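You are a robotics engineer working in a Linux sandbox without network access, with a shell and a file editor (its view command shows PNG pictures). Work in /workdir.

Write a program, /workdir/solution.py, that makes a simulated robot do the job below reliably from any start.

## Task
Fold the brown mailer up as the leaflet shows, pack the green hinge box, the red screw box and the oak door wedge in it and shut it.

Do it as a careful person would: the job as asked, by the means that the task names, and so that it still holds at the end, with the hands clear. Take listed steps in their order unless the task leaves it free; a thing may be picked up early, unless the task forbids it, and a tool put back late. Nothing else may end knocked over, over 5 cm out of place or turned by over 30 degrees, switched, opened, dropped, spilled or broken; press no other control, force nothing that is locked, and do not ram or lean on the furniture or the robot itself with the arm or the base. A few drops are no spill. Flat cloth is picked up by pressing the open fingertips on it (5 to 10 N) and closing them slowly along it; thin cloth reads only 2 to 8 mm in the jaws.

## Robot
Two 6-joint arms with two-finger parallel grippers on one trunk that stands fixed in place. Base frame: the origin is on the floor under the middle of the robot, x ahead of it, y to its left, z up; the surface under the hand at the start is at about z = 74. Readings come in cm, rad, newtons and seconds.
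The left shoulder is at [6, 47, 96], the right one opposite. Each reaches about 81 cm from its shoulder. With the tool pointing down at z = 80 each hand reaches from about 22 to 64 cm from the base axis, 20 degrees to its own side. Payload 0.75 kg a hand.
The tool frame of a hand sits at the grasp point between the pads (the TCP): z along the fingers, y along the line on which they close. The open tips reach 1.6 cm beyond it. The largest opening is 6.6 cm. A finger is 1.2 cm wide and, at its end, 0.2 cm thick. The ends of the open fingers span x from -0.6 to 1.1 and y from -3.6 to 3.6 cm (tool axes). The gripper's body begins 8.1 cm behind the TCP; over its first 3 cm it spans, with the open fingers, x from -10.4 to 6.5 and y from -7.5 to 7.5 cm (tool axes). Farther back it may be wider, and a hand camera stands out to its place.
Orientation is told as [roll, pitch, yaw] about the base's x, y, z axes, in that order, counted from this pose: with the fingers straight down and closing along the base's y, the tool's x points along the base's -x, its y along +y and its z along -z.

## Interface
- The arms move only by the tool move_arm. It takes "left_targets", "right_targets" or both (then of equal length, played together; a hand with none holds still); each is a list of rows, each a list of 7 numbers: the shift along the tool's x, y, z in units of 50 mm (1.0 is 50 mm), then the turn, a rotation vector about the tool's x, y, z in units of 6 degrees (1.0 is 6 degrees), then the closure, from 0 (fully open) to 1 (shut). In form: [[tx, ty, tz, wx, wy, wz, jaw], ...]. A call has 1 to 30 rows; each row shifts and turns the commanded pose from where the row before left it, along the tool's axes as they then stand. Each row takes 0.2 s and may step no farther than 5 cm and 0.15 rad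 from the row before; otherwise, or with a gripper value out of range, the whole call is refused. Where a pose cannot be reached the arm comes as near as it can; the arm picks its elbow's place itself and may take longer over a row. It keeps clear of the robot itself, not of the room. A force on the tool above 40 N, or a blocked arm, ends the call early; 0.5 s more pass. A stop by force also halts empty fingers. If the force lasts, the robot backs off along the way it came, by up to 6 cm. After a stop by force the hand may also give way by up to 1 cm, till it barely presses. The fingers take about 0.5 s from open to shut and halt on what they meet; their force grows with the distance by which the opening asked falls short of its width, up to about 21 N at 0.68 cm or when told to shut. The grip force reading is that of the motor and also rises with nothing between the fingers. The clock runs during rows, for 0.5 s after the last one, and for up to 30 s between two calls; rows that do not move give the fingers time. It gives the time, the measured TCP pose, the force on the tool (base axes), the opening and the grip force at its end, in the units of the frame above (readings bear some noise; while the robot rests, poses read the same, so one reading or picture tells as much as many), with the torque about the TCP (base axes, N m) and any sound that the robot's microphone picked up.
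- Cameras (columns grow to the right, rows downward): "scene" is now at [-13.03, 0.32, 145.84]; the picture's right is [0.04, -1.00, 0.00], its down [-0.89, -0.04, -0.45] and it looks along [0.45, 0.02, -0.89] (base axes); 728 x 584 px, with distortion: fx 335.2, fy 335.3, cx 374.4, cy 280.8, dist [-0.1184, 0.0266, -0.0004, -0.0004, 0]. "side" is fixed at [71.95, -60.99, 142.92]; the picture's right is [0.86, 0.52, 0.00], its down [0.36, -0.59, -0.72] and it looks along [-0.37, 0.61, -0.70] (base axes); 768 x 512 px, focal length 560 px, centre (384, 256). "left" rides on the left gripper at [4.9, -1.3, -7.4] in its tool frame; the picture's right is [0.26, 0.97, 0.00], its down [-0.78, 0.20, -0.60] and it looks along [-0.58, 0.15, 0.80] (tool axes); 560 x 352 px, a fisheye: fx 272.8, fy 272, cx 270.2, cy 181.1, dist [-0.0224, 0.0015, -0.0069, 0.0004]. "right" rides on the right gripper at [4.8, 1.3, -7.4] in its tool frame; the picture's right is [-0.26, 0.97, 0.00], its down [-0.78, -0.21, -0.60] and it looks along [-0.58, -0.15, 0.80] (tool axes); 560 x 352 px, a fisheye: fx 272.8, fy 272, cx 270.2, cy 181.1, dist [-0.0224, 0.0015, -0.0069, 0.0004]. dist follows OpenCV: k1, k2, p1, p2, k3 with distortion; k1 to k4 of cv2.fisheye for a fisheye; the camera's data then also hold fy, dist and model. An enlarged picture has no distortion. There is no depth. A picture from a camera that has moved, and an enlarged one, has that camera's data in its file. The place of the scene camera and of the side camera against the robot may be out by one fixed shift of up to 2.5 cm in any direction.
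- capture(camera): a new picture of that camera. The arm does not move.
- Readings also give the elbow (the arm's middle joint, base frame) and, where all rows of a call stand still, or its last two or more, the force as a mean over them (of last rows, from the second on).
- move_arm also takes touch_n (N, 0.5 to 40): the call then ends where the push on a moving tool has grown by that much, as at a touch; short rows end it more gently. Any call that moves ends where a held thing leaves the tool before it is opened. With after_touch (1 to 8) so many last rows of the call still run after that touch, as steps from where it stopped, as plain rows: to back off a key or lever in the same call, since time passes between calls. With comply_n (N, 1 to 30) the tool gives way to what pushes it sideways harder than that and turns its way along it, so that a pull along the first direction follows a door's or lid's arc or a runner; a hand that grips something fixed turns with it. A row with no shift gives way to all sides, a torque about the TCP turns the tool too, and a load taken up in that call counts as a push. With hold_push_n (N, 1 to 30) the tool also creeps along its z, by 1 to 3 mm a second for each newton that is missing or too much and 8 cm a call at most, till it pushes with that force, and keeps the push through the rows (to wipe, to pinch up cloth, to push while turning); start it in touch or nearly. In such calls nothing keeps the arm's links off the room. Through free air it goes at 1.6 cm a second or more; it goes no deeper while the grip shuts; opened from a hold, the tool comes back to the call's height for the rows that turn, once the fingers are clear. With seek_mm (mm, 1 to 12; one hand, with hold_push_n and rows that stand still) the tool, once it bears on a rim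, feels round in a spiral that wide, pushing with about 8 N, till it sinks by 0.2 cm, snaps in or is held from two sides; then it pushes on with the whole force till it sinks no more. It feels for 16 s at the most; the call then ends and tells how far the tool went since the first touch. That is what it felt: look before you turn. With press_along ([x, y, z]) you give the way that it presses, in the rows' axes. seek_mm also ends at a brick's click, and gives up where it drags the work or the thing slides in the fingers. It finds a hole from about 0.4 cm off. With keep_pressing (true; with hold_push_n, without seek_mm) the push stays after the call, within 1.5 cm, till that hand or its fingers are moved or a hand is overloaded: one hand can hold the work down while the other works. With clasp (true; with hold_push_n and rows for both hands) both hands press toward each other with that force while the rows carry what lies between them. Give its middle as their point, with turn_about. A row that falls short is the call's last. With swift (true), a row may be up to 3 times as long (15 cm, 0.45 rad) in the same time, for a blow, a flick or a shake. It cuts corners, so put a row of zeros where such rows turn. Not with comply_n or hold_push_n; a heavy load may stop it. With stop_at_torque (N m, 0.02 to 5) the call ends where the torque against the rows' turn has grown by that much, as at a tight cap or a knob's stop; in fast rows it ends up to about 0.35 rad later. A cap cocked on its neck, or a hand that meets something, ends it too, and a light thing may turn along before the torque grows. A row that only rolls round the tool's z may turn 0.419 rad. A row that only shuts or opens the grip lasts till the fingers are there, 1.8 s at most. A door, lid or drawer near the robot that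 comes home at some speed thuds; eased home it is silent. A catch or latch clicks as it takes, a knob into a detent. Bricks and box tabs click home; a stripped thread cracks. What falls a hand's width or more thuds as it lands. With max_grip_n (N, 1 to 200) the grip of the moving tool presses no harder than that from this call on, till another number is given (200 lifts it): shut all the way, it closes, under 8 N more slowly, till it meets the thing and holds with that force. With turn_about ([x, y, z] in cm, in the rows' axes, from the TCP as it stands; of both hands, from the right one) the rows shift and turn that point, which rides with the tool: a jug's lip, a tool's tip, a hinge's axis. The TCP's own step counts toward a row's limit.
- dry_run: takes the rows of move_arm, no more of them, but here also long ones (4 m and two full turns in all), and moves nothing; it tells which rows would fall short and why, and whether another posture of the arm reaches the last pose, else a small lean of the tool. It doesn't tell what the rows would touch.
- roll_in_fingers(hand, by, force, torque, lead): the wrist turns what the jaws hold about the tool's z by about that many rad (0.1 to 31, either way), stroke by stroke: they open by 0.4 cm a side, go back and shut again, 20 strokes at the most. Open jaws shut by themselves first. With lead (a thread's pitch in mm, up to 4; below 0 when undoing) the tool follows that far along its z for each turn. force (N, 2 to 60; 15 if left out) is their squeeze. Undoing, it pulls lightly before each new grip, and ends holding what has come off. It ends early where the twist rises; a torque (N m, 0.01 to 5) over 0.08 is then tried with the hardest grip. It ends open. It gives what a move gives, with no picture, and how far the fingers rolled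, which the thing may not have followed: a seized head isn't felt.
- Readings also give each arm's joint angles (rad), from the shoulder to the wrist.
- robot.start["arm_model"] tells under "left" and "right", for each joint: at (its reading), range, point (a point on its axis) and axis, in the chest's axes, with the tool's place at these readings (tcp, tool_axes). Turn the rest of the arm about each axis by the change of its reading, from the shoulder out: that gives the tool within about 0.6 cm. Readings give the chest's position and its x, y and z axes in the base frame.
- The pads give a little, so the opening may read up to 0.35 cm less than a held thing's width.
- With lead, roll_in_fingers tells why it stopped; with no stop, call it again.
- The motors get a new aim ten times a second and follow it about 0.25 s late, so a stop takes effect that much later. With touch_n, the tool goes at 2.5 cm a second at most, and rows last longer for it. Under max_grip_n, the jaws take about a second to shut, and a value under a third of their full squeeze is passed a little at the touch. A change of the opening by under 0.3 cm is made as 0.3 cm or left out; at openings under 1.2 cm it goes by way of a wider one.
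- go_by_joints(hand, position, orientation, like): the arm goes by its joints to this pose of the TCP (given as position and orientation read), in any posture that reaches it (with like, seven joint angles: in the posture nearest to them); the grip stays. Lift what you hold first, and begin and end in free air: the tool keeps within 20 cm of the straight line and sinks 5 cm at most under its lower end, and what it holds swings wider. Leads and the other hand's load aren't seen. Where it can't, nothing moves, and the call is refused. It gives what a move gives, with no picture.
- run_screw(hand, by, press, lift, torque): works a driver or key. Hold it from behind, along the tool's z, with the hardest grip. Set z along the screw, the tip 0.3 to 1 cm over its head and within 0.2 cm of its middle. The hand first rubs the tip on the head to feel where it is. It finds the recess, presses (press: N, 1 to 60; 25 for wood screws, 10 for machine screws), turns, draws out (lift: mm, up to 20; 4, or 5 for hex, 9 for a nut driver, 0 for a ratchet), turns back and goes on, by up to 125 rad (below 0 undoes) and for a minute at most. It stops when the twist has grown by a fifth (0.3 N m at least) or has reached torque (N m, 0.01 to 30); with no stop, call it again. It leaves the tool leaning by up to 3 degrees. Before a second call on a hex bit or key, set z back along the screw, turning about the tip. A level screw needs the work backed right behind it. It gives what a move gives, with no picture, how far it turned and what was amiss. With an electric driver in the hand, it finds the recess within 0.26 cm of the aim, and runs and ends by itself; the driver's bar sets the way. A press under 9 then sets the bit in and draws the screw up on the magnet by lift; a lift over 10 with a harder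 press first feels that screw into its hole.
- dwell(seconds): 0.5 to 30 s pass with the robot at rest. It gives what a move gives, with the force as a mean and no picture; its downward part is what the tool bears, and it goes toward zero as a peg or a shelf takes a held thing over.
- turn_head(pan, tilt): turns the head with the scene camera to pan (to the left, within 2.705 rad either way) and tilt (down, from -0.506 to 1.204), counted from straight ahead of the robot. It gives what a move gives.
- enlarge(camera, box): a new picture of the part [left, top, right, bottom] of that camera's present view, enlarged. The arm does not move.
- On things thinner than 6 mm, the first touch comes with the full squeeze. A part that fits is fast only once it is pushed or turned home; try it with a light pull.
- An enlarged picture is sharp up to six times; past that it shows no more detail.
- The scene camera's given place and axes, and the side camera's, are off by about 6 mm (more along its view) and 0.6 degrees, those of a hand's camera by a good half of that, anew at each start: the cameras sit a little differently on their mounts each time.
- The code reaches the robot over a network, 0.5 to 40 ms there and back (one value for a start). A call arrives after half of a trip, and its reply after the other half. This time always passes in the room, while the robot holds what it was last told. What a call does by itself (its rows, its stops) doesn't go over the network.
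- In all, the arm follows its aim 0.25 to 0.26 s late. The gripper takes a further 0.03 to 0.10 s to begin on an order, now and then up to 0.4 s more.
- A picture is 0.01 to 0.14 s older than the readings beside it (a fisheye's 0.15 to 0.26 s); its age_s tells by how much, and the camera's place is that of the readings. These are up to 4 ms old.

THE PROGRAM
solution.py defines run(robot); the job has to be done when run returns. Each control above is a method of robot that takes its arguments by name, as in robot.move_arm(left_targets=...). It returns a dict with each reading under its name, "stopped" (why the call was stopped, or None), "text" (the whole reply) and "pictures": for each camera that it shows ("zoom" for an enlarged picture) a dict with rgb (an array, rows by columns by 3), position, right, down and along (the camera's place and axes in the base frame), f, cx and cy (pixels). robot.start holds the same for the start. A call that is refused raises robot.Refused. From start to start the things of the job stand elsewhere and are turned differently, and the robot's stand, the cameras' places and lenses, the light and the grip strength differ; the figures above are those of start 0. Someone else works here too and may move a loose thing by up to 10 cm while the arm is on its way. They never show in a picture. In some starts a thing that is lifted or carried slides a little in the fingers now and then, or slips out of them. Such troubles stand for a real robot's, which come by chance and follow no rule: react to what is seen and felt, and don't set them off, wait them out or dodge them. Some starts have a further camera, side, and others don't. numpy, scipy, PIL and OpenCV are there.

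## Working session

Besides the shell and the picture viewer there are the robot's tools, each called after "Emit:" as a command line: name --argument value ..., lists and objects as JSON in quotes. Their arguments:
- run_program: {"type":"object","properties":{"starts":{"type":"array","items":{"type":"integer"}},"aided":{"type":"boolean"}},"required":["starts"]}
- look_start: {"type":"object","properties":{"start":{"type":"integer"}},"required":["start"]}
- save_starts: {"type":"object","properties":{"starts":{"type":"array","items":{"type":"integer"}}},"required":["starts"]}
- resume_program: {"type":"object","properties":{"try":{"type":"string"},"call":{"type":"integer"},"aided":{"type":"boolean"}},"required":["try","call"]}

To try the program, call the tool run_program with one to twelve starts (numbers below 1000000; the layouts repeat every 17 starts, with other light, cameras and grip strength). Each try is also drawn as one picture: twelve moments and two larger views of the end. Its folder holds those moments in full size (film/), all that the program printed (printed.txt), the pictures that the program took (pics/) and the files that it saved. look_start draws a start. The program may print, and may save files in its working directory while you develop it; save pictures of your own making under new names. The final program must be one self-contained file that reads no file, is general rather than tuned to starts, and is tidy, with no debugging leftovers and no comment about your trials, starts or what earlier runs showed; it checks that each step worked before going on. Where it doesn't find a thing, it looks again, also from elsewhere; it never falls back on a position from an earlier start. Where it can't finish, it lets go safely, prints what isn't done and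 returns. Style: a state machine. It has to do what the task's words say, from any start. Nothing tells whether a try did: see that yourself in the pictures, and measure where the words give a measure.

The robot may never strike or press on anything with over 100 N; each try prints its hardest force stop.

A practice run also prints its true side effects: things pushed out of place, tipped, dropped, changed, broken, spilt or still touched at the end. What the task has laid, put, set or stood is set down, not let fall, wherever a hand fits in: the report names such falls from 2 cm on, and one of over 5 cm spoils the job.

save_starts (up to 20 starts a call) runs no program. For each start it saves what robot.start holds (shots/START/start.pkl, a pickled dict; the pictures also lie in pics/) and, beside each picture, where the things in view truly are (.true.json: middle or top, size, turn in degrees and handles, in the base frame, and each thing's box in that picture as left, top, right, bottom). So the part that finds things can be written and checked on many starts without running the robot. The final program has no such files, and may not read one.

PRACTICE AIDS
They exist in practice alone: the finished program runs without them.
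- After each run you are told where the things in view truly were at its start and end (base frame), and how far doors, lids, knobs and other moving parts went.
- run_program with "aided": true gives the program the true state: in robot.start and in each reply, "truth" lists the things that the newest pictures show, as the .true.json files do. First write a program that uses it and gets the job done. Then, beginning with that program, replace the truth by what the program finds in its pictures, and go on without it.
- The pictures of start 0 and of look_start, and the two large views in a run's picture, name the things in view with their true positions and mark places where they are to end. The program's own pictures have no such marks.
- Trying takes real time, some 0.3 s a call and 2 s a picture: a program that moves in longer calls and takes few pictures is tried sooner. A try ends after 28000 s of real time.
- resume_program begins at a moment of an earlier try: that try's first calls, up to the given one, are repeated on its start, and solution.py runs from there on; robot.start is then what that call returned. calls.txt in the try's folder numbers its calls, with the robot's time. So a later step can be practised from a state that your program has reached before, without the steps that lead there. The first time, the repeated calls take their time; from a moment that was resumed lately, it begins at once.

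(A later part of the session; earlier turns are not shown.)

```bash
cd /workdir && cat src/p0_head.py src/p1_arm.py
```

```text
"""Fold a roll-end mailer, pack three things in it and shut it, with two arms.

Lengths are in cm, forces in N, angles in degrees unless they are joint angles.
The mailer's own frame has its origin under the middle of its floor, X along
its long side, Y toward the lid and z up from the table.
"""
import heapq
import itertools
import re
from collections import Counter, namedtuple
from functools import cached_property, lru_cache

import cv2
import numpy as np
from scipy.ndimage import map_coordinates
from scipy.optimize import least_squares
from scipy.spatial import cKDTree
from scipy.spatial.transform import Rotation

LEFT, RIGHT = "left", "right"
HANDS = (LEFT, RIGHT)
OTHER = {LEFT: RIGHT, RIGHT: LEFT}
SIGN = {LEFT: -1, RIGHT: 1}
TABLE_Z = 74.0


class Trouble(Exception):
    """A step did not come out as it should."""


# --------------------------------------------------------------------------
# Geometry
# --------------------------------------------------------------------------

def vec(*values):
    return np.array(values, float)


UP, OUTWARD, FRONT = vec(0, 0, 1), vec(1, 0, 0), vec(0, -1, 0)


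def unit(v):
    return np.asarray(v, float) / np.linalg.norm(v)


def sin(degrees):
    return np.sin(np.radians(degrees))


def cos(degrees):
    return np.cos(np.radians(degrees))


def wrap(degrees, period=360):
    return (degrees + period / 2) % period - period / 2


def slope(degrees):
    """The direction that rises by an angle from X toward z."""
    return vec(cos(degrees), 0, sin(degrees))


def ramp(rows, step, start=None):
    """The rows of a table, filled in at even steps of its first column."""
    rows = np.array(rows, float)
    marks = np.r_[np.arange(rows[0, 0] if start is None else start, rows[-1, 0], step), rows[-1, 0]]
    return np.array([np.interp(marks, rows[:, 0], column) for column in rows.T]).T


def rot(rotvec):
    """Rotation matrix of a rotation vector in radians."""
    angle = np.linalg.norm(rotvec)
    if angle < 1e-12:
        return np.eye(3)
    x, y, z = np.asarray(rotvec, float) / angle
    cross = np.array([[0, -z, y], [z, 0, -x], [-y, x, 0]])
    return np.eye(3) + np.sin(angle) * cross + (1 - np.cos(angle)) * cross @ cross


def unrot(matrix):
    return Rotation.from_matrix(matrix).as_rotvec()


def about_x(degrees):
    return rot([np.radians(degrees), 0, 0])


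def about_y(degrees):
    return rot([0, np.radians(degrees), 0])


def about_z(degrees):
    return rot([0, 0, np.radians(degrees)])


def aim(azimuth, pitch, roll=0):
    """Tool axes for fingers that point along an azimuth and down by a pitch.

    With no roll the jaws close along a level line.
    """
    level = np.array([[0, 0, 1], [0, 1, 0], [-1, 0, 0]], float)
    return about_z(azimuth) @ about_y(pitch) @ level @ about_z(roll)
# --------------------------------------------------------------------------
# Arms
# --------------------------------------------------------------------------

JOINTS = [0, 1, 3, 4, 5, 6]
FULL_GAP = 6.59
TIP = 1.6
JOINT_SLACK = vec(3, 12, 9, 4, 4, 7) / 1000       # rad that friction leaves undone
JOINT_STIFFNESS = vec(75, 220, 150, 25, 100, 15)  # N m per rad
NO_PUSH = np.zeros(3)

# Where the TCP is to be, the opening of the jaws and the force that the tool is to exert.
Way = namedtuple("Way", "p R gap push")


class Arm:
    """One arm's kinematics, its calibration and what it was last told."""

    def __init__(self, name, start):
        model, chest = start["arm_model"][name], np.array(start["chest position"])
        self.name = name
        self.q_zero = np.array(model["at"])[JOINTS]
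        self.points = np.array(model["point"])[JOINTS] + chest
        self.axes = np.array([unit(model["axis"][j]) for j in JOINTS])
        self.limits = np.array(model["range"])[JOINTS]
        self.tcp = np.array(model["tcp"]) + chest
        self.tool = Rotation.from_matrix(np.array(model["tool_axes"]).T).as_matrix()
        self.offset, self.shift = np.zeros(6), np.zeros(3)
        self.gap = FULL_GAP
        self.read(start)
        self.restart()

    def read(self, reply):
        name = self.name
        self.q_read = np.array(reply[name + "_joint angles"])[JOINTS]
        turn = Rotation.from_euler("xyz", reply[name + "_orientation"]).as_matrix()
        self.pose_read = np.array(reply[name + "_position"]), turn @ np.diag([-1.0, 1, -1])
        self.width = reply[name + "_grip_width"]
        self.force = np.array(reply[name + "_contact_force"])

    def restart(self):
        """Take the measured pose as the commanded one, as the robot does after a stop."""
        self.command = self.pose_read
        self.q = self.q_read + self.offset
        self.slack, self.give = np.zeros(6), np.zeros(6)
        self.push = NO_PUSH

    def trim(self):
        """At rest in free air, take up the drift between the pose commanded and the one reached."""
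        drift = np.linalg.norm(self.pose()[0] - self.pose(self.q)[0])
        self.q = self.q + (self.q_read + self.offset - self.q) * np.clip(drift / 0.6, 0.4, 1)
        self.command = self.chain(self.q - self.offset + self.slack)[:2]

    def recalibrate(self, offset, shift):
        self.q = self.q + offset - self.offset
        self.offset, self.shift = offset, shift

    def chain(self, q):
        """TCP, tool axes, Jacobian and joint places by the robot's own model."""
        turn, shift, axes, places = np.eye(3), np.zeros(3), [], []
        for axis, point, angle in zip(self.axes, self.points, q - self.q_zero):
            axes.append(turn @ axis)
            places.append(turn @ point + shift)
            step = rot(axis * angle)
            shift, turn = shift + turn @ (point - step @ point), turn @ step
        p, axes, places = turn @ self.tcp + shift, np.array(axes), np.array(places)
        return p, turn @ self.tool, np.vstack([np.cross(axes, p - places).T, axes.T]), places

    def pose(self, q=None):
        """The true pose of the TCP at the given joint angles, or as it stands."""
        p, R = self.chain(self.q_read + self.offset if q is None else q)[:2]
        return p + self.shift, R

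    def solve(self, way, q, rounds=30):
        """Joint angles near q that reach a way point, or None."""
        weight = vec(1, 1, 1, 20, 20, 20)
        low, high = self.limits.T + self.offset + vec(0.02, -0.02)[:, None]
        for _ in range(rounds):
            p, R, jacobian, _ = self.chain(q)
            miss = np.r_[way.p - self.shift - p, unrot(way.R @ R.T)] * weight
            if np.abs(miss).max() < 3e-3:
                break
            jacobian = jacobian * weight[:, None]
            step = np.linalg.solve(jacobian.T @ jacobian + 0.05 * np.eye(6), jacobian.T @ miss)
            q = np.clip(q + step * min(1, 0.4 / np.abs(step).max()), low, high)
        return q if np.linalg.norm(miss) < 0.1 else None

    def posture(self, way):
        """Joint angles for a way point with the wrist bent the usual way, or None."""
        found = []
        for roll in (0, 1.4, -1.4):
            for spin in (0, 2, -2):
                q = self.solve(way, vec(0.8, 0.4, 1.7, roll, 0.9, spin), 50)
                if q is not None and q[4] > 0.1:
                    found.append(q)
            if found:
                return min(found, key=lambda q: abs(q[3]))
        return None

    def line(self, ways, step, turn_step):
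        """Joint angles, opening and push along straight lines through way points."""
        last, q, out = Way(*self.pose(self.q), self.gap, self.push), self.q, []
        for way in ways:
            turn = unrot(way.R @ last.R.T)
            count = max(1, int(np.ceil(max(np.linalg.norm(way.p - last.p) / step,
                                           np.linalg.norm(turn) / turn_step))))
            for part in np.arange(1, count + 1) / count:
                q = self.solve(Way(last.p + (way.p - last.p) * part, rot(turn * part) @ last.R, 0, 0), q)
                if q is None:
                    raise Trouble(f"the {self.name} hand cannot reach {np.round(way.p)}")
                out.append((q, last.gap + (way.gap - last.gap) * part, last.push + (way.push - last.push) * part))
            last = way
        return out

    def swing(self, postures, gap):
        """The same along straight lines in joint space."""
        out, last = [], self.q
        for goal in postures:
            count = max(1, int(np.abs(goal - last).max() / 0.14))
            while True:
                qs = np.linspace(last, goal, count + 1)
                poses = [self.pose(q) for q in qs]
                if all(np.linalg.norm(a[0] - b[0]) < 3.8 and np.linalg.norm(unrot(a[1] @ b[1].T)) < 0.12
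                       for a, b in zip(poses, poses[1:])):
                    break
                count += 1 + count // 6
            out += [(q, gap, NO_PUSH) for q in qs[1:]]
            last = goal
        return out

    def rows(self, q, gap, push, last):
        """Rows of move_arm that bring the true joints to q, allowing for friction and the push."""
        give = self.chain(q)[2][:3].T @ push / 100 / JOINT_STIFFNESS
        self.slack = np.clip(self.slack + 2 * (q + give - self.q - self.give), -JOINT_SLACK, JOINT_SLACK)
        self.q, self.push, self.give = q, push, give
        if last or abs(gap - self.gap) > 0.35:
            self.gap = gap
        p, R = self.chain(q - self.offset + self.slack + give)[:2]
        p0, R0 = self.command
        shift, turn = R0.T @ (p - p0), unrot(R0.T @ R)
        self.command = p, R
        count = int(max(np.linalg.norm(shift) / 4.9, np.linalg.norm(turn) / 0.148)) + 1
        closure = float(np.clip(1 - self.gap / FULL_GAP, 0, 1))
        return [[*(rot(-turn * k / count) @ shift / count / 5).tolist(),
                 *(np.degrees(turn) / count / 6).tolist(), closure] for k in range(count)]


class Body:
    """Both arms and the cameras."""

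    def __init__(self, robot):
        self.robot = robot
        self.arms = {hand: Arm(hand, robot.start) for hand in HANDS}
        self.clicks = 0

    def note(self, reply):
        self.clicks += str(reply.get("heard")).count("click")
        for arm in self.arms.values():
            if arm.name + "_joint angles" in reply:
                arm.read(reply)
        return reply

    def play(self, paths, **options):
        """Play joint paths of one or both arms together; a stop is trouble.

        Card slides off a finger as it folds, which ends a call too; then the rest is played.
        """
        length = max(len(path) for path in paths.values())
        rows, steps = {hand: [] for hand in paths}, []
        for k in range(length):
            new = {hand: self.arms[hand].rows(*path[min(k, len(path) - 1)], k >= len(path) - 1)
                   for hand, path in paths.items()}
            count = max(len(part) for part in new.values())
            steps += [k] * count
            for hand, part in new.items():
                rows[hand] += part + [[0.0] * 6 + part[-1][6:]] * (count - len(part))
        for k in range(0, len(steps), 30):
            reply = self.note(self.robot.move_arm(**{h + "_targets": r[k:k + 30] for h, r in rows.items()}, **options))
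            stop = reply["stopped"]
            short = [hand for hand in paths if any(hand in key and "reach" in key for key in reply)]
            if not stop and not short:
                continue
            rest = {hand: [(arm.q, arm.gap, arm.push)] for hand, arm in self.arms.items()}
            for hand in HANDS if stop else paths:
                self.arms[hand].restart()
            if "left the tool" not in (stop or ""):
                raise Trouble(stop or f"the {short[0]} hand fell short")
            row = re.search(r"row (\d+)", stop)
            done = steps[min(k + (int(row[1]) if row else 30), len(steps) - 1)]
            return self.play(rest | {hand: path[min(done, len(path) - 1):] for hand, path in paths.items()}, **options)

    def move(self, ways, step=2.0, turn_step=0.1, **options):
        """Move hands along straight lines; ways holds a list of way points for each hand."""
        self.play({hand: self.arms[hand].line(points, step, turn_step) for hand, points in ways.items()}, **options)

    def grip(self, hand, gap, **options):
        arm = self.arms[hand]
        self.play({hand: [(arm.q, gap, arm.push)] * 2}, **options)

    def dwell(self, seconds):
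        self.note(self.robot.dwell(seconds=seconds))

    def picture(self, camera, box=None):
        if box is None:
            return self.note(self.robot.capture(camera=camera))["pictures"][camera]
        return self.note(self.robot.enlarge(camera=camera, box=[int(v) for v in box]))["pictures"]["zoom"]
```

```bash
cd /workdir && cat src/p2_card.py src/p3_room.py
```

```text
# --------------------------------------------------------------------------
# The mailer
# --------------------------------------------------------------------------

CARD = 0.3
FLOOR_X, FLOOR_Y = 9.58, 5.65
EAR_X, RIDGE_X, INNER_X, STRIP_X = 9.23, 15.89, 16.57, 22.7
LID_Y, TUCK_Y, END_Y = 11.94, 22.9, 28.8
WING_X, WING_END = 8.43, 13.84
WALL = 6.28

# A panel of the flat blank: the panel it hangs on, a point and the axis of its crease, and its outline.
Panel = namedtuple("Panel", "parent point axis outline")


def make_panels():
    def flip(outline, x, y):
        return [(u * x, v * y) for u, v in outline]

    def whole(half):
        return half + flip(half, -1, 1)[::-1]

    ear = [(EAR_X, 6.03), (14.2, 6.03), (14.47, 6.33), (14.47, 10.23), (12.0, 11.62), (EAR_X, 11.83)]
    wing = [(WING_X, 12.26), (9.7, 12.45), (11.1, 13.35), (12.42, 14.82), (WING_END, 16.75), (WING_END, 20.36),
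            (WING_X, 22.42)]
    inner = [(INNER_X, 5.42), (STRIP_X, 5.17), (STRIP_X, 4.03), (22.95, 3.9), (22.95, 2.03), (STRIP_X, 1.9)]
    panels = {
        "floor": (None, (0, 0), (0, 0), whole([(FLOOR_X, -FLOOR_Y), (FLOOR_X, FLOOR_Y)])),
        "front wall": ("floor", (0, -FLOOR_Y), (-1, 0),
                       whole([(EAR_X, -FLOOR_Y), (EAR_X, -12.05), (1.06, -12.05), (0.86, -11.4), (0.4, -11.04)])),
        "back wall": ("floor", (0, FLOOR_Y), (1, 0), whole([(EAR_X, FLOOR_Y), (EAR_X, LID_Y)])),
        "lid": ("back wall", (0, LID_Y), (1, 0), whole([(WING_X, LID_Y), (WING_X, TUCK_Y)])),
        "tuck flap": ("lid", (0, TUCK_Y), (1, 0),
                      whole([(8.0, TUCK_Y), (8.0, 26.75), (7.75, 27.75), (7.0, 28.5), (6.0, END_Y)])),
    }
    for hand, s in SIGN.items():
        for name, parent, x, outline in (
                ("front ear", "front wall", EAR_X, flip(ear, 1, -1)),
                ("back ear", "back wall", EAR_X, ear),
                ("lid wing", "lid", WING_X, wing),
                ("outer wall", "floor", FLOOR_X, [(FLOOR_X, -5.83), (RIDGE_X, -5.83), (RIDGE_X, 5.83), (FLOOR_X, 5.83)]),
                ("wall top", f"{hand} outer wall", RIDGE_X,
                 [(RIDGE_X, -5.43), (INNER_X, -5.42), (INNER_X, 5.42), (RIDGE_X, 5.43)]),
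                ("inner wall", f"{hand} wall top", INNER_X, inner + flip(inner, 1, -1)[::-1])):
            panels[f"{hand} {name}"] = (parent, (s * x, 0), (0, -s), flip(outline, s, 1))
    return {name: Panel(parent, vec(*point, CARD / 2), vec(*axis, 0), np.c_[outline, np.full(len(outline), CARD / 2)])
            for name, (parent, point, axis, outline) in panels.items()}


PANELS = make_panels()


@lru_cache(4096)
def hinged(name, angle):
    """The turn and shift of a panel that is folded by an angle."""
    fold = rot(PANELS[name].axis * np.radians(angle))
    return fold, PANELS[name].point - fold @ PANELS[name].point


class Spot(namedtuple("Spot", "tip axes gap finger push", defaults=(0.0, None, NO_PUSH))):
    """Where the fingertips are to be in a thing's frame, written for the right hand.

    With finger (a direction) the tip is that of the finger on that side, else the middle between both.
    """

    def moved(self, x, y, z):
        return self._replace(tip=self.tip + vec(x, y, z))

    def at_height(self, z):
        return self._replace(tip=vec(*self.tip[:2], z))

    def backed(self, distance):
        return self._replace(tip=self.tip - distance * self.axes[:, 2])

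    def pushing(self, x, y, z):
        return self._replace(push=vec(x, y, z))

    def opened(self, gap):
        return self._replace(gap=gap)


class Place:
    """A frame on the table."""

    def __init__(self, x, y, yaw):
        self.x, self.y, self.yaw = x, y, yaw
        self.origin, self.axes = vec(x, y, TABLE_Z), about_z(yaw)

    def near(self, other, distance, turn):
        return np.linalg.norm(self.origin - other.origin) < distance and abs(wrap(self.yaw - other.yaw)) < turn

    def way(self, spot, hand=RIGHT):
        """The way point for a spot, which is mirrored for the left hand."""
        side = 0 if spot.finger is None else np.sign(spot.axes[:, 1] @ spot.finger)
        tcp = spot.tip - spot.axes @ vec(0, side * spot.gap / 2, TIP)
        turn = self.axes * [SIGN[hand], 1, 1]
        return Way(self.origin + turn @ tcp, turn @ spot.axes * [1, SIGN[hand], 1], spot.gap, turn @ spot.push)

    def spot(self, arm, finger=None, measured=False):
        """The spot that an arm was sent to, or at which it is measured."""
        (p, R), gap = (arm.pose(), arm.width) if measured else (arm.pose(arm.q), arm.gap)
        back = (self.axes * [SIGN[arm.name], 1, 1]).T
        axes = back @ R * [1, SIGN[arm.name], 1]
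        side = 0 if finger is None else np.sign(axes[:, 1] @ finger)
        return Spot(back @ (p - self.origin) + axes @ vec(0, side * gap / 2, TIP), axes, arm.gap, finger)


class Mailer(Place):
    """Where the mailer lies and how far its creases are folded."""

    def __init__(self, x, y, yaw, folds=None):
        super().__init__(x, y, yaw)
        self.folds = {name: 0.0 for name in PANELS if name != "floor"} | dict(folds or {})

    def folded(self, folds):
        return Mailer(self.x, self.y, self.yaw, self.folds | folds)

    def moved_to(self, place):
        return Mailer(place.x, place.y, place.yaw, self.folds)

    def frames(self):
        """For each panel, the turn and shift that take it from the flat blank to the base frame."""
        return dict(zip(PANELS, zip(*self.placing)))

    @cached_property
    def placing(self):
        """The same as two arrays."""
        out = {"floor": (self.axes, self.origin)}
        for name, angle in self.folds.items():
            (turn, shift), (fold, step) = out[PANELS[name].parent], hinged(name, angle)
            out[name] = turn @ fold, shift + turn @ step
        return tuple(map(np.array, zip(*out.values())))

    def outlines(self):
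        return {name: PANELS[name].outline @ turn.T + shift for name, (turn, shift) in self.frames().items()}

    def lid_angle(self):
        """The lid's angle from the table behind the box: 90 upright, 180 shut."""
        return self.folds["back wall"] + self.folds["lid"]

    def side_flat(self, hand):
        """Whether a side lies too flat for a finger to get under its end."""
        return 2 * self.folds[f"{hand} outer wall"] + self.roll(hand) < 7

    def roll(self, hand):
        """How far an inner wall is turned from its outer wall: 180 when rolled over."""
        return self.folds[f"{hand} wall top"] + self.folds[f"{hand} inner wall"]


def on_panel(name, folds, x, y, under=0.0):
    """Where a point of the flat blank comes to in the mailer's frame, and how its panel is turned."""
    turn, shift = Mailer(0, 0, 0, folds).frames()[name]
    return turn @ vec(x, y, CARD / 2 - under) + shift - TABLE_Z * UP, turn
# --------------------------------------------------------------------------
# Keeping clear
# --------------------------------------------------------------------------

DECK_X, DECK_Z = 17.5, 83.0   # front edge and top of the robot's own deck
LEAFLET_LEAN = 30
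MARGIN = 1.8
LEAST_WIDTH = 0.8             # jaws that shut further than this hold none of the things


def block(xs, ys, zs):
    """Points all through a box, no more than about 2.5 cm apart."""
    grids = np.meshgrid(*(np.linspace(a, b, int((b - a) / 2.6) + 2) for a, b in (xs, ys, zs)))
    return np.stack(grids, -1).reshape(-1, 3)


def finger_points():
    back = np.linspace(0, 8.6, 6)
    spans = np.interp(back, [0, 6.8, 8.6], [-0.5, -2.7, -2]), np.interp(back, [0, 5.1, 6.6, 8.6], [0.6, 1.6, 2.8, 1.8])
    faces = np.interp(back, [0, 8.1], [0, 0.65]), np.interp(back, [0, 5, 7.1], [0.15, 2.3, 2.55])
    return np.vstack([np.c_[x, y, TIP - back] for x in spans for y in faces])


FINGER = finger_points()
GRIPPER = {hand: np.vstack([block((-1.8, 1.8), (-7.5, 7.5), (-9.8, -7)),
                            block((3.8, 6.1), (1.3 * s - 1.2, 1.3 * s + 1.2), (-8.7, -6.7)),
                            block((-10.4, -6), (-2.1, 2.1), (-13.7, -9.2)),
                            block((-6, -3.5), (-1.2, 1.2), (-13, -10.5)),
                            block((-2.5, 3.5), (-3, 3), (-22, -11))]) for hand, s in SIGN.items()}
LOAD = block((-4.6, 4.6), (-2.1, 2.1), (0, 2.1)) @ about_y(16)
FOREARM = block((-1.2, 1.2), (-1.2, 1.2), (-1.2, 1.2)) * 2


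def arm_points(arm, q, gap):
    """Points on the fingers, what they hold, the gripper and the forearm."""
    p, R, _, joints = arm.chain(q)
    loaded = arm.gap == 0 and arm.width > LEAST_WIDTH
    finger = FINGER + [0, (arm.width if loaded else gap) / 2, 0]
    tool = np.vstack([finger, finger * [1, -1, 1], GRIPPER[arm.name], LOAD if loaded else finger]) @ R.T + p
    return np.vstack([tool, *(FOREARM + spot for spot in np.linspace(joints[2], joints[4], 8))]) + arm.shift


def deck_distance(points):
    ahead, above = points[:, 0] - DECK_X, points[:, 2] - DECK_Z
    return np.where((ahead > 0) & (above > 0), np.hypot(ahead, above), np.maximum(ahead, above)).min()


def panel_distance(points, outline):
    """The least distance of points from a panel, both as in the flat blank."""
    low, high = outline.min(0) - 3, outline.max(0) + 3
    points = points[((points > low) & (points < high)).all(1)]
    polygon = outline[:, :2].astype(np.float32)
    return min((np.hypot(min(0, cv2.pointPolygonTest(polygon, (x, y), True)), z - CARD / 2)
                for x, y, z in points.tolist()), default=3)


class Room:
    """What the arms have to keep clear of, and ways round it."""

    def __init__(self, body):
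        self.body = body
        self.mailer = None
        self.leaflet_x = 60.0
        self.floor = TABLE_Z + 1.0

    def clearance(self, points, panels, other):
        gaps = [deck_distance(points),
                points[:, 2].min() - self.floor,
                ((self.leaflet_x - points[:, 0]) * cos(LEAFLET_LEAN) + (points[:, 2] - TABLE_Z) * sin(LEAFLET_LEAN)).min(),
                other.query(points, distance_upper_bound=6)[0].min() - 1]
        gaps += [panel_distance((points - shift) @ turn, outline) for turn, shift, outline in panels]
        return np.minimum(gaps, MARGIN)

    def route(self, hand, goal, other_posture):
        """Postures that lead a hand to a way point through free air, or None."""
        arm, other = self.body.arms[hand], self.body.arms[OTHER[hand]]
        other = cKDTree(arm_points(other, other_posture, other.gap))
        panels = [(turn, shift, PANELS[name].outline) for name, (turn, shift) in self.mailer.frames().items()
                  if turn[2, 2] < 0.99 or abs(shift[2] - TABLE_Z) > 0.5] if self.mailer else []
        gap = max(arm.gap, goal.gap)

        def room_at(q):
            return self.clearance(arm_points(arm, q, gap), panels, other)

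        nodes = [arm.q, arm.posture(goal), arm.posture(parked(hand))]
        if nodes[1] is None:
            raise Trouble(f"the {hand} arm has no posture for the next step")
        outward = vec(0, -SIGN[hand], 0)
        for q in nodes[:2]:
            p, R = arm.pose(q)
            for shift in (-7 * R[:, 2], vec(0, 0, 7), vec(0, 0, 7) + 8 * outward, vec(0, 0, 4) + 16 * outward,
                          vec(-4, 0, 14), vec(-4, 0, 14) + 14 * outward):
                nodes.append(arm.solve(Way(p + shift, R, gap, NO_PUSH), q))
        nodes = [q for q in nodes if q is not None]
        rooms = [room_at(q) for q in nodes]
        tips = [arm.pose(q)[0] for q in nodes]

        def length(i, j):
            return np.linalg.norm(tips[i] - tips[j]) + 14 * np.abs(nodes[i] - nodes[j]).max()

        def free(i, j):
            least = np.minimum(rooms[i] if i < 2 else MARGIN, rooms[j] if j < 2 else MARGIN)
            least = least - np.clip(least / 4, 0.02, 0.3)
            return all((room_at(q) >= least).all()
                       for q in np.linspace(nodes[j], nodes[i], int(length(i, j) / 2) + 2)[:-1])

        queue, reached = [(0, [0])], set()
        while queue:
            cost, path = heapq.heappop(queue)
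            if path[-1] in reached or len(path) > 1 and not free(*path[-2:]):
                continue
            if path[-1] == 1:
                return [nodes[k] for k in path[1:]]
            reached.add(path[-1])
            for k in set(range(len(nodes))) - reached:
                heapq.heappush(queue, (cost + length(path[-1], k) + 3, path + [k]))
        return None

    def travel(self, goals):
        """Bring hands to way points through free air: together where that is safe, else in turn."""
        arms = self.body.arms
        for order in (list(goals), list(goals)[::-1]):
            postures, routes = {hand: arms[hand].q for hand in HANDS}, {}
            for hand in order:
                routes[hand] = self.route(hand, goals[hand], postures[OTHER[hand]])
                if routes[hand] is None:
                    break
                postures[hand] = routes[hand][-1]
            else:
                paths = {hand: arms[hand].swing(routes[hand], goals[hand].gap) for hand in order}
                for turn in [order] if self.apart(paths) else [[hand] for hand in order]:
                    self.body.play({hand: paths[hand] for hand in turn})
                return
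        raise Trouble(f"no free way for the {' and '.join(goals)} hand")

    def apart(self, paths):
        """Whether two paths can be played at the same time."""
        for k in range(max(map(len, paths.values())) if len(paths) > 1 else 0):
            left, right = (arm_points(self.body.arms[hand], *paths[hand][min(k, len(paths[hand]) - 1)][:2])
                           for hand in HANDS)
            if cKDTree(left).query(right)[0].min() < 3:
                return False
        return True


def parked(hand, tcp=(33, 36, 93)):
    return Way(tcp * vec(1, -SIGN[hand], 1), aim(0, 90), FULL_GAP, NO_PUSH)
```

```bash
cd /workdir && cat devjob.py harness.py dry.py edit.py lg.py ob.py; cat t27.py
```

```text
"""Runs Job in practice: logs, checkpoints, records pictures; optionally the truth stands in for the mailer's perception."""
from harness import *
import time,cv2,traceback
def pack_pic(p): p=dict(p); p['rgb']=cv2.imencode('.png',p['rgb'])[1]; return p
def label(state): return ' '.join(getattr(a,'__name__',getattr(a,'name',a if isinstance(a,str) else '')) for a in state)
def believed(m,s):
    if m is None: return ''
    x=unknowns_of(m); t=s.spy.truth.get('brown mailer',{}).get('tilt',0)
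    T=' '.join(f"{short(k)}={v['now']:.0f}" for k,v in s.spy.truth.items() if 'wall top' in k and v['now']>20)
    return ' '.join(f'{short(n)}={x[3+k]:.0f}' for k,n in enumerate(FOLDS))+f' {T} |[{m.x:.1f}, {m.y:.1f}, 0] {wrap(m.yaw):.0f} t{t}'
class Dev:
    def __init__(s,robot,use_truth=True,ck=None,until=None,tweak=None,verbose=False,quiet=False):
        s.quiet=quiet; s.seen=set()
        s.use_truth=use_truth; s.until=until; s.k=0; s.map=None; s.spy=spy=Spy(robot); s.nrec=0; s.verbose=verbose; s.aided='truth' in robot.start
        s.job=job=Job(spy)
        if ck:
            d=pickle.load(open(f'/workdir/runs/{ck[0]}/ck_{ck[1]:02d}.pkl','rb'))
            assert abs(robot.start['t']-d['t'])<0.3,(robot.start['t'],d['t'],d['n'])
            spy.n=d['n']; spy.truth={**d['truth'],**spy.truth}; s.map=d['map']; s.k=ck[1]; s.job=job=d['job']; job.body.robot=spy
        if tweak: tweak(job)
    def true(s):
        m=s.spy.mailer()
        if s.map is None: return m
        a,b=s.map; t=b.yaw-a.yaw; o=b.origin+about_z(t)@(m.origin-a.origin); return Mailer(o[0],o[1],m.yaw+t,m.folds)
    def record(s,kind,cams,guess,got=None):
        T=s.true() if s.aided else None; s.nrec+=1; a=s.job.arms
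        pickle.dump(dict(kind=kind,state=s.state,cams={k:(pack_pic(c.picture),c.place,c.axes) for k,c in cams.items()},guess=guess,true=T,got=got,seen=s.spy.seen,tilt=s.spy.truth.get('brown mailer',{}).get('tilt'),arms={h:(a[h].q_read+a[h].offset,a[h].width) for h in HANDS},items={i.name:s.spy.truth.get(i.name) for i in ITEMS},foot=s.job.room.leaflet_x),open(f'obs_{s.k:02d}_{s.nrec:03d}.pkl','wb'))
    def patch(s):
        track0,insp0=Sight.track,Sight.inspect; cams={}
        for name in('scene','hand'):
            def w(sight,*a,f=getattr(Sight,name),name=name):
                c=f(sight,*a); cams[a[0] if name=='hand' else name]=c; s.seen|=s.spy.seen; return c
            setattr(Sight,name,w)
        def cmp(got,folds):
            if not s.aided or s.map is None: return
            T=s.true(); e=vec(got.x-T.x,got.y-T.y,wrap(got.yaw-T.yaw)); a,b=unknowns_of(got),unknowns_of(T)
            bad=[f'{short(n)}{a[3+k]:.0f}/{b[3+k]:.0f}' for k,n in enumerate(FOLDS) if folds and n in s.seen and abs(a[3+k]-b[3+k])>(25 if n=='tuck flap' and b[3+k]<5 or 'inner' in n and b[3+k]>80 else 12 if 'ear' in n else 7)]
            if bad or abs(e[:2]).max()>0.35 or abs(e[2])>1.5: print('  SIGHT',e,*bad)
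        def track(sight,m):
            cams.clear(); s.seen=set(); got=track0(sight,m); s.record('track',dict(cams),m,got); cmp(got,False); return got
        def inspect(sight,m,fixed):
            cams.clear(); s.seen=set(); got=None
            try: got=insp0(sight,m,fixed); cmp(got,True); return got
            finally: s.record('inspect',dict(cams),m,got)
        Sight.track,Sight.inspect=track,inspect
        cal=Sight.calibrate
        def calibrate(sight,shots,blank):
            M=cal(sight,shots,blank)
            if s.aided: s.map=s.spy.mailer(),M; print('  cal',vec(M.x-s.map[0].x,M.y-s.map[0].y,wrap(M.yaw-s.map[0].yaw)),*[e[:6].round(1) for e in sight.arm_errors.values()])
            s.state='calibrate'; s.record('whole',{'scene':sight.whole},M); return M
        Sight.calibrate=calibrate
        find=TopView.find
        def found(view,item,region):
            p=find(view,item,region); t=s.spy.truth.get(item.name)
            if t and s.map and view.camera.picture.get('model')=='fisheye':
                a,b=s.map; o=b.origin+about_z(b.yaw-a.yaw)@(np.array(t['centre'])-a.origin)
                print('  item',item.name,p and vec(p.x-o[0],p.y-o[1],wrap(p.yaw-t['yaw']-b.yaw+a.yaw,180))); s.record('item',{'hand':view.camera},s.job.mailer,p)
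            return p
        TopView.find=found
        move=Bench.move
        def logged(b,spots,*a,**k):
            try: move(b,spots,*a,**k)
            finally:
                if s.aided:
                    T=s.true(); x=' '.join(f"{h[0]}{T.spot(b.arms[h],p[-1].finger,True).tip}<{p[-1].tip} F{(b.arms[h].force@T.axes*[SIGN[h],1,1]).round(0)} w{b.arms[h].width:.2f}" for h,p in spots.items())
                    print('   ',s.spy.n,x,s.spy.ang(),file=s.log,flush=True)
        Bench.move=logged
    def run(s):
        out=sys.stdout
        if s.quiet: sys.stdout=open('log.txt','w')
        s.log=open('moves.txt','w'); s.patch(); step=Job.step; job=s.job
        def logged(job,*state):
            s.state=label(state); robot=job.body.robot; job.body.robot=None; name=state[0].__name__,*state[1:]; job.tries[name]-=1
            pickle.dump(dict(n=s.spy.n,t=s.spy.t,truth=s.spy.truth,map=s.map,job=job),open(f'ck_{s.k:02d}.pkl','wb')); job.body.robot=robot; job.tries[name]+=1
            if s.until and s.until(s.state,s.k): raise StopIteration
            n=s.spy.n; print(f'[{s.k}] {s.state} @{n}',file=s.log,flush=True)
            try: ok=step(job,*state)
            finally: print(f'[{s.k}] @{n} {s.state} t{s.spy.t:.0f}:',believed(job.mailer,s),flush=True)
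            s.k+=1; return ok
        Job.step=logged
        try: job.run()
        except StopIteration: pass
        except Exception: traceback.print_exc(file=sys.stdout)
        sys.stdout.flush(); sys.stdout=out; open('out.txt','w').write('done')
"""Development harness: loads src/p*.py into one namespace, counts calls, checkpoints, dry runs."""
import glob,pickle,sys,types,os,copy
import numpy as np
S=types.ModuleType('S'); sys.modules['S']=S
for f in sorted(glob.glob('/workdir/src/p*.py')): exec(compile(open(f).read(),f,'exec'),S.__dict__)
globals().update({k:v for k,v in S.__dict__.items() if not k.startswith('__')})
np.set_printoptions(precision=2,suppress=True,linewidth=200)
OFF6={'left':np.radians([1.52,1.15,-1.28,-4.35,0.06,1.9]),'right':np.radians([0.51,-1.16,1.42,0.95,-3.31,1.96])}
SH={'left ':'l','right ':'r','outer wall':'O','inner wall':'I','wall top':'T','front ear':'FE','back ear':'BE','lid wing':'W','front wall':'F','back wall':'B','tuck flap':'TK'}
def short(n):
    for a,c in SH.items(): n=n.replace(a,c)
    return n
class Spy:
    """Wraps the robot: counts calls, keeps the truth."""
    def __init__(s,robot,n=0):
        s.r=robot; s.start=robot.start; s.n=n; s.truth={}; s.Refused=getattr(robot,'Refused',Exception); s.log=[]; s.upd(robot.start)
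    def upd(s,r):
        s.last=r
        if 't' in r: s.t=r['t']
        for t in r.get('truth') or []: s.truth[t['name'].replace('brown mailer ','')]=t
        s.seen={t['name'].replace('brown mailer ','') for t in r.get('truth') or []}
    def __getattr__(s,k):
        f=getattr(s.r,k)
        def g(**kw):
            r=f(**kw); s.n+=1; s.upd(r)
            for key in r:
                if 'sound' in key or 'hear' in key or 'reach' in key: print('   *',s.n,key,r[key])
            if 0 and any(w in r.get('text','').lower() for w in ('click','sound','thud','heard')): print('   * TEXT',[l for l in r['text'].split('\n') if any(w in l.lower() for w in ('click','sound','thud','heard'))])
            if r.get('stopped'): print('   *',s.n,r['stopped'][:90])
            return r
        return g
    def mailer(s):
        m=s.truth['brown mailer']; b=s.truth.get('back wall')
        yaw=m['yaw']
        ax=[t['axis'] for k,t in s.truth.items() if k in s.seen and k in('back wall','lid','tuck flap')]
        if ax: yaw=np.degrees(np.arctan2(ax[0][1],ax[0][0]))
        return Mailer(m['centre'][0],m['centre'][1],yaw,{k:t['now'] for k,t in s.truth.items() if 'now' in t})
    def ang(s):
        a=' '.join(f"{short(k)}{'=' if k in s.seen else '~'}{t['now']:.0f}" for k,t in sorted(s.truth.items(),key=lambda x:short(x[0])) if 'now' in t and abs(t['now'])>1.5 and not (abs(t['now']-90)<1.5 and short(k)[0] in 'lr' and short(k)[1:]!='W' and 'lid'!=k))
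        m=s.truth.get('brown mailer')
        return a+(f" |{m['centre']} {m['yaw']:.0f} t{m['tilt']}" if m else '')
# ---- clearance model
def boxpts(x,y,z,n=3):
    return np.array([(a,b,c) for a in np.linspace(*x,n) for b in np.linspace(*y,n if y[1]-y[0]<8 else 9) for c in np.linspace(*z,n)])
def grip_pts(hand,gap):
    out={}; f=[]
    zs=np.linspace(1.6,-7,13)
    for z in zs:
        xl=np.interp(-z,[-1.6,5.2,7],[-0.5,-2.7,-2]); xh=np.interp(-z,[-1.6,3.5,5,7],[0.5,1.55,2.75,1.8])
        yo=np.interp(-z,[-1.6,3.4,5.5],[0.15,2.3,2.55]); yi=np.interp(-z,[-1.6,6.5],[0,0.65])
        f+=[(x,s*(y+gap/2),z) for x in (xl,xh) for y in (yi,yo) for s in (1,-1)]
    f=np.array(f); out['tip']=f[f[:,2]>0]; out['finger']=f[f[:,2]<=0]
    out['rail']=boxpts((-1.8,1.8),(-7.5,7.5),(-9.8,-7))
    s=SIGN[hand]; out['cube']=boxpts((3.8,6.1),(1.3*s-1.2,1.3*s+1.2),(-8.7,-6.7))
    out['d405']=np.vstack([boxpts((-10.4,-6),(-2.1,2.1),(-13.7,-9.2),6),boxpts((-6,-2),(-1.5,1.5),(-13,-10.5),5)])
    out['motor']=np.vstack([boxpts((-2.2,2.8),(-3,3),(-15,-9.8)),boxpts((-2.5,3.7),(-3,3),(-22,-15),6)])
    return out
def arm_pts(arm,q,gap):
    p,R,Jm,P=arm.chain(q); out={k:v@R.T+p for k,v in grip_pts(arm.name,gap).items()}
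    ring=boxpts((-2.2,2.2),(-2.2,2.2),(-2.2,2.2),2)
    out['forearm']=np.vstack([ring+P[2]+(P[4]-P[2])*t for t in np.linspace(0,1,10)])
    return out
def poly_dist(P,turn,shift,outline):
    L=(P-shift)@turn; c=outline[:,:2].astype(np.float32)
    a=c[None]; b=np.roll(c,-1,0)[None]; x=L[:,None,:2]; d=b-a
    t=np.clip(((x-a)*d).sum(2)/(d*d).sum(2),0,1); e=np.linalg.norm(x-a-t[...,None]*d,axis=2).min(1)
    cr=((a[...,1]>x[...,1])!=(b[...,1]>x[...,1]))&(x[...,0]<d[...,0]*(x[...,1]-a[...,1])/(d[...,1]+1e-12)+a[...,0])
    e[cr.sum(1)%2==1]=0
    return np.hypot(e,L[:,2]-0.15)-0.15
def clear(arms,qs,gaps,M=None,foot=62,ignore=()):
    from scipy.spatial import cKDTree
    res={}; pts={h:arm_pts(arms[h],qs[h],gaps[h]) for h in qs}
    for h in pts:
        for k,P in pts[h].items():
            n=h[0]+'.'+k
            if k not in('tip','finger'): res[n,'table']=P[:,2].min()-74
            dx,dz=P[:,0]-17.5,P[:,2]-83
            res[n,'deck']=np.where((dx>0)&(dz>0),np.hypot(dx,dz),np.maximum(dx,dz)).min()
            res[n,'leaflet']=np.maximum((foot-P[:,0])*cos(30)+(P[:,2]-74)*sin(30),P[:,1]-14).min()
            if M is not None:
                for name,(t,s) in M.frames().items():
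                    if k in('tip',) or any(i in name for i in ignore): continue
                    if abs(t[2,2])>0.999 and abs(s[2]-74)<0.05: continue
                    res[n,short(name)]=poly_dist(P,t,s,PANELS[name].outline).min()
    if len(pts)==2:
        T=cKDTree(np.vstack(list(pts['right'].values())))
        for k,P in pts['left'].items(): res['l.'+k,'right arm']=T.query(P)[0].min()-0.5
    return res
def report(res,lim=1.2):
    return ' '.join(f'{a}/{b}={v:.1f}' for (a,b),v in sorted(res.items(),key=lambda x:x[1]) if v<lim)
def start_of(n): return pickle.load(open(f'/workdir/shots/{n}/start.pkl','rb'))
def arms_of(n=6): s=start_of(n); return {h:Arm(h,s) for h in HANDS}
def probe(M,ways,lim=1.2,foot=62,ignore=(),arms=arms_of(),tag=''):
    qs={h:arms[h].posture(w) for h,w in ways.items()}
    if any(q is None for q in qs.values()): print(tag,'NO POSTURE',qs); return
    print(tag,*[f'{h[0]}{q}' for h,q in qs.items()],report(clear(arms,qs,{h:w.gap for h,w in ways.items()},M,foot,ignore),lim))
def _mailer(s):
    m=s.truth['brown mailer']; yaw=m['yaw']
    ys=[np.degrees(np.arctan2(t['axis'][1],t['axis'][0])) for k,t in s.truth.items() if k in s.seen and k in('back wall','lid','tuck flap')]
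    pv={k:np.array(t['pivot']) for k,t in s.truth.items() if k in s.seen and k.endswith('outer wall')}
    if len(pv)==2: d=pv['right outer wall']-pv['left outer wall']; ys.append(np.degrees(np.arctan2(d[1],d[0])))
    yaw+=np.clip(np.mean([wrap(y-yaw) for y in ys]+[0]),-0.5,0.5)
    return Mailer(m['centre'][0],m['centre'][1],yaw,{k:t['now'] for k,t in s.truth.items() if 'now' in t})
Spy.mailer=_mailer
"""Kinematic dry run of the states: python3 dry.py [dx dy dyaw] """
from harness import *
import time,traceback
from t6 import truth
class R: pass
def make(n=6,dev=(0,0,0),foot=62):
    r=R(); r.start=start_of(n); job=Job(r); job.worst={}; job.rows=0; job.Q={h:[] for h in HANDS}
    def play(b,paths,**kw):
        N=max(map(len,paths.values())); job.rows+=N+2.5
        for k in sorted(set(range(0,N,2))|{N-1}):
            qs={h:paths[h][min(k,len(paths[h])-1)][0] if h in paths else b.arms[h].q for h in HANDS}
            gs={h:paths[h][min(k,len(paths[h])-1)][1] if h in paths else b.arms[h].gap for h in HANDS}
            for h in paths: job.Q[h].append(qs[h])
            for h in paths:
                a=b.arms[h]; push=paths[h][min(k,len(paths[h])-1)][2]; qc=qs[h]+a.chain(qs[h])[2][:3].T@push/100/JOINT_STIFFNESS+JOINT_SLACK*np.sign(a.chain(qs[h])[2][:3].T@push)
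                for key,v in clear(b.arms,{h:qc},gs,None,foot).items():
                    if key[1]=='deck': job.worst[key]=min(job.worst.get(key,9),v)
            for key,v in clear(b.arms,qs,gs,None,foot).items(): job.worst[key]=min(job.worst.get(key,9),v)
        for h,p in paths.items(): a=b.arms[h]; a.q,a.gap,a.push=p[-1]; a.q_read=a.q; a.width=max(a.gap,job.w)
    job.w=0.2; Body.play=play; job.body.clicks=4
    def dwell(b,s): job.rows+=5*s
    Body.dwell=dwell; Sight.track=Sight.inspect=lambda s,m,*a:m
    def land(b,spots,frame=None): b.move({h:[s] for h,s in spots.items()},frame=frame); return spots
    Bench.land=land; job.sight.arm_errors={}
    T=truth(n); m=T['brown mailer']; job.room.mailer=Mailer(*m['centre'][:2],m['yaw']); job.room.leaflet_x=foot
    job.first_place=Place(np.clip(foot-30.5,31.5,34.5)+dev[0],dev[1],-90+dev[2]); job.front_wall_place=Place(39.5+dev[0],dev[1],-90+dev[2]); S.SIDES_PLACE=Place(38+dev[0],dev[1],-90+dev[2]); S.SQUARE=-90+dev[2]
    job.items={i:Place(*T[i.name]['centre'][:2],T[i.name]['yaw']) for i in ITEMS}
    Job.find_items=lambda j:j.stand_aside(); Sight.hand=lambda s,h:None
    class TV:
        def __init__(s,*a): s.x=s.y=0
        def find(s,item,region): job.w=item.size[1]; return job.items[item]
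    S.TopView=TV
    job.stand_aside(); return job
def go(job,quiet=False):
    while st:=job.next_state():
        name=st[0].__name__,*st[1:]; job.tries[name]+=1; job.worst={}; job.rows=0; job.Q={h:[] for h in HANDS}; t=time.time(); job.w=0.2; msg=''
        if job.tries[name]>3: break
        try: st[0](*st[1:]); job.inspect()
        except Trouble as e: msg='TROUBLE '+str(e)+' '+str([f.lineno for f in traceback.extract_tb(e.__traceback__) if 'p9' in f.filename])
        if name[0]=='set_aside': job.items[st[1]]=Place(*job.arms[LEFT if job.items[st[1]].y>0 else RIGHT].pose()[0][:1],43*np.sign(job.items[st[1]].y),0)
        Q=np.array(job.Q[LEFT]+job.Q[RIGHT]); rp=report(job.worst,0.6)
        if len(Q) and (msg or rp or not quiet): print(' '.join(getattr(a,'name',a if isinstance(a,str) else '') for a in name),'%.0fs cpu%.1f'%(job.rows/5,time.time()-t),'q4min %.2f'%Q[:,4].min(),rp,msg)
        if msg: print(msg); break
if __name__=='__main__':
    a=list(map(float,sys.argv[1:])); go(make(int(a[0]) if a else 6,a[1:4] or (0,0,0)),len(a)>1)
def sub(f,a,b):
    f=f if '/' in f or f.endswith('.py') else [p for p in __import__('glob').glob(f'/workdir/src/{f}*.py')][0]
    s=open(f).read(); assert s.count(a)==1,(f,a,s.count(a)); open(f,'w').write(s.replace(a,b))
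"""Compact view of logs: only what changed. python3 lg.py 073_start1 ..."""
import sys,re
for r in sys.argv[1:]:
    print('==',r); last={}; lastpos=''
    for l in open(f'runs/{r}/log.txt'):
        l=l.rstrip(); m=re.match(r'(\[\d+\]) @(\d+) (.*) t\d+: (.*?)\|\[(.*?), (.*?), (.*?)\] (\S+) t(\d+)',l)
        if not m:
            if 'left the tool' in l or l.startswith('  item') and 'None' not in l and max(abs(float(v)) for v in re.findall(r'-?\d+\.\d*',l)[:2])<0.35: continue
            print(l[:150]); continue
        now={k:int(v) for k,v in re.findall(r'(\w+)[=~](-?\d+)',m[4])}
        ch=[f'{k}{now.get(k,0)}' for k in sorted(set(now)|set(last)) if k not in now or abs(now[k]-last.get(k,0))>(9 if k=='TK' else 3)]
        last={k:(now[k] if abs(now[k]-last.get(k,0))>(9 if k=='TK' else 3) else last.get(k,0)) for k in now}
        print(m[1][1:-1],'@'+m[2],m[3].split(' box')[0].split(' door')[0].strip(),*ch,f'|{m[5]},{m[6]},{m[8]}',f'TILT{m[9]}' if int(m[9])>2 else '')
"""Show recorded pictures: python3 ob.py out.png cols width run/obs_file:cam ..."""
from harness import *
import glob,subprocess
fs=[]
for k,a in enumerate(sys.argv[4:]):
    r,step,cam=a.split(':')
    for f in sorted(glob.glob(f'runs/{r}/obs_{int(step):02d}_*.pkl'))[::-1]:
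        d=pickle.load(open(f,'rb'))
        if cam in d['cams']: open(f'v/_ob{k}.png','wb').write(d['cams'][cam][0]['rgb'].tobytes()); cv2.imwrite(f'v/_ob{k}.png',cv2.imread(f'v/_ob{k}.png')[...,::-1]); fs.append(f'v/_ob{k}.png'); break
subprocess.run(['python3','mont.py',*sys.argv[1:4],*fs])
from harness import *
def at(angle,wing):
    tip, turn = on_panel("right lid wing", {"back wall": angle, "right lid wing": wing}, 10.9, 15.9)
    return Spot(tip, turn @ aim(180 + angle / 5.6, 0, -90))
for x in (31.5,34.5):
    for a,w in ((110,5),(110,-10),(110,-22),(90,-10),(75,-5),(65,-5),(55,-5),(55,22)):
        M=Mailer(x,0,-90,{'back wall':a,'left lid wing':w})
        probe(M,{'left':M.way(at(a,w),'left'),'right':M.way(Spot(vec(-1, -3.3, CARD), aim(90, 66), 4),'right')},lim=2,ignore=('left lid wing',),tag=f'{x} {a} {w}')
        if a<70: probe(M,{'left':M.way(at(a,w).opened(5).backed(7),'left')},lim=2,tag='   back')
```

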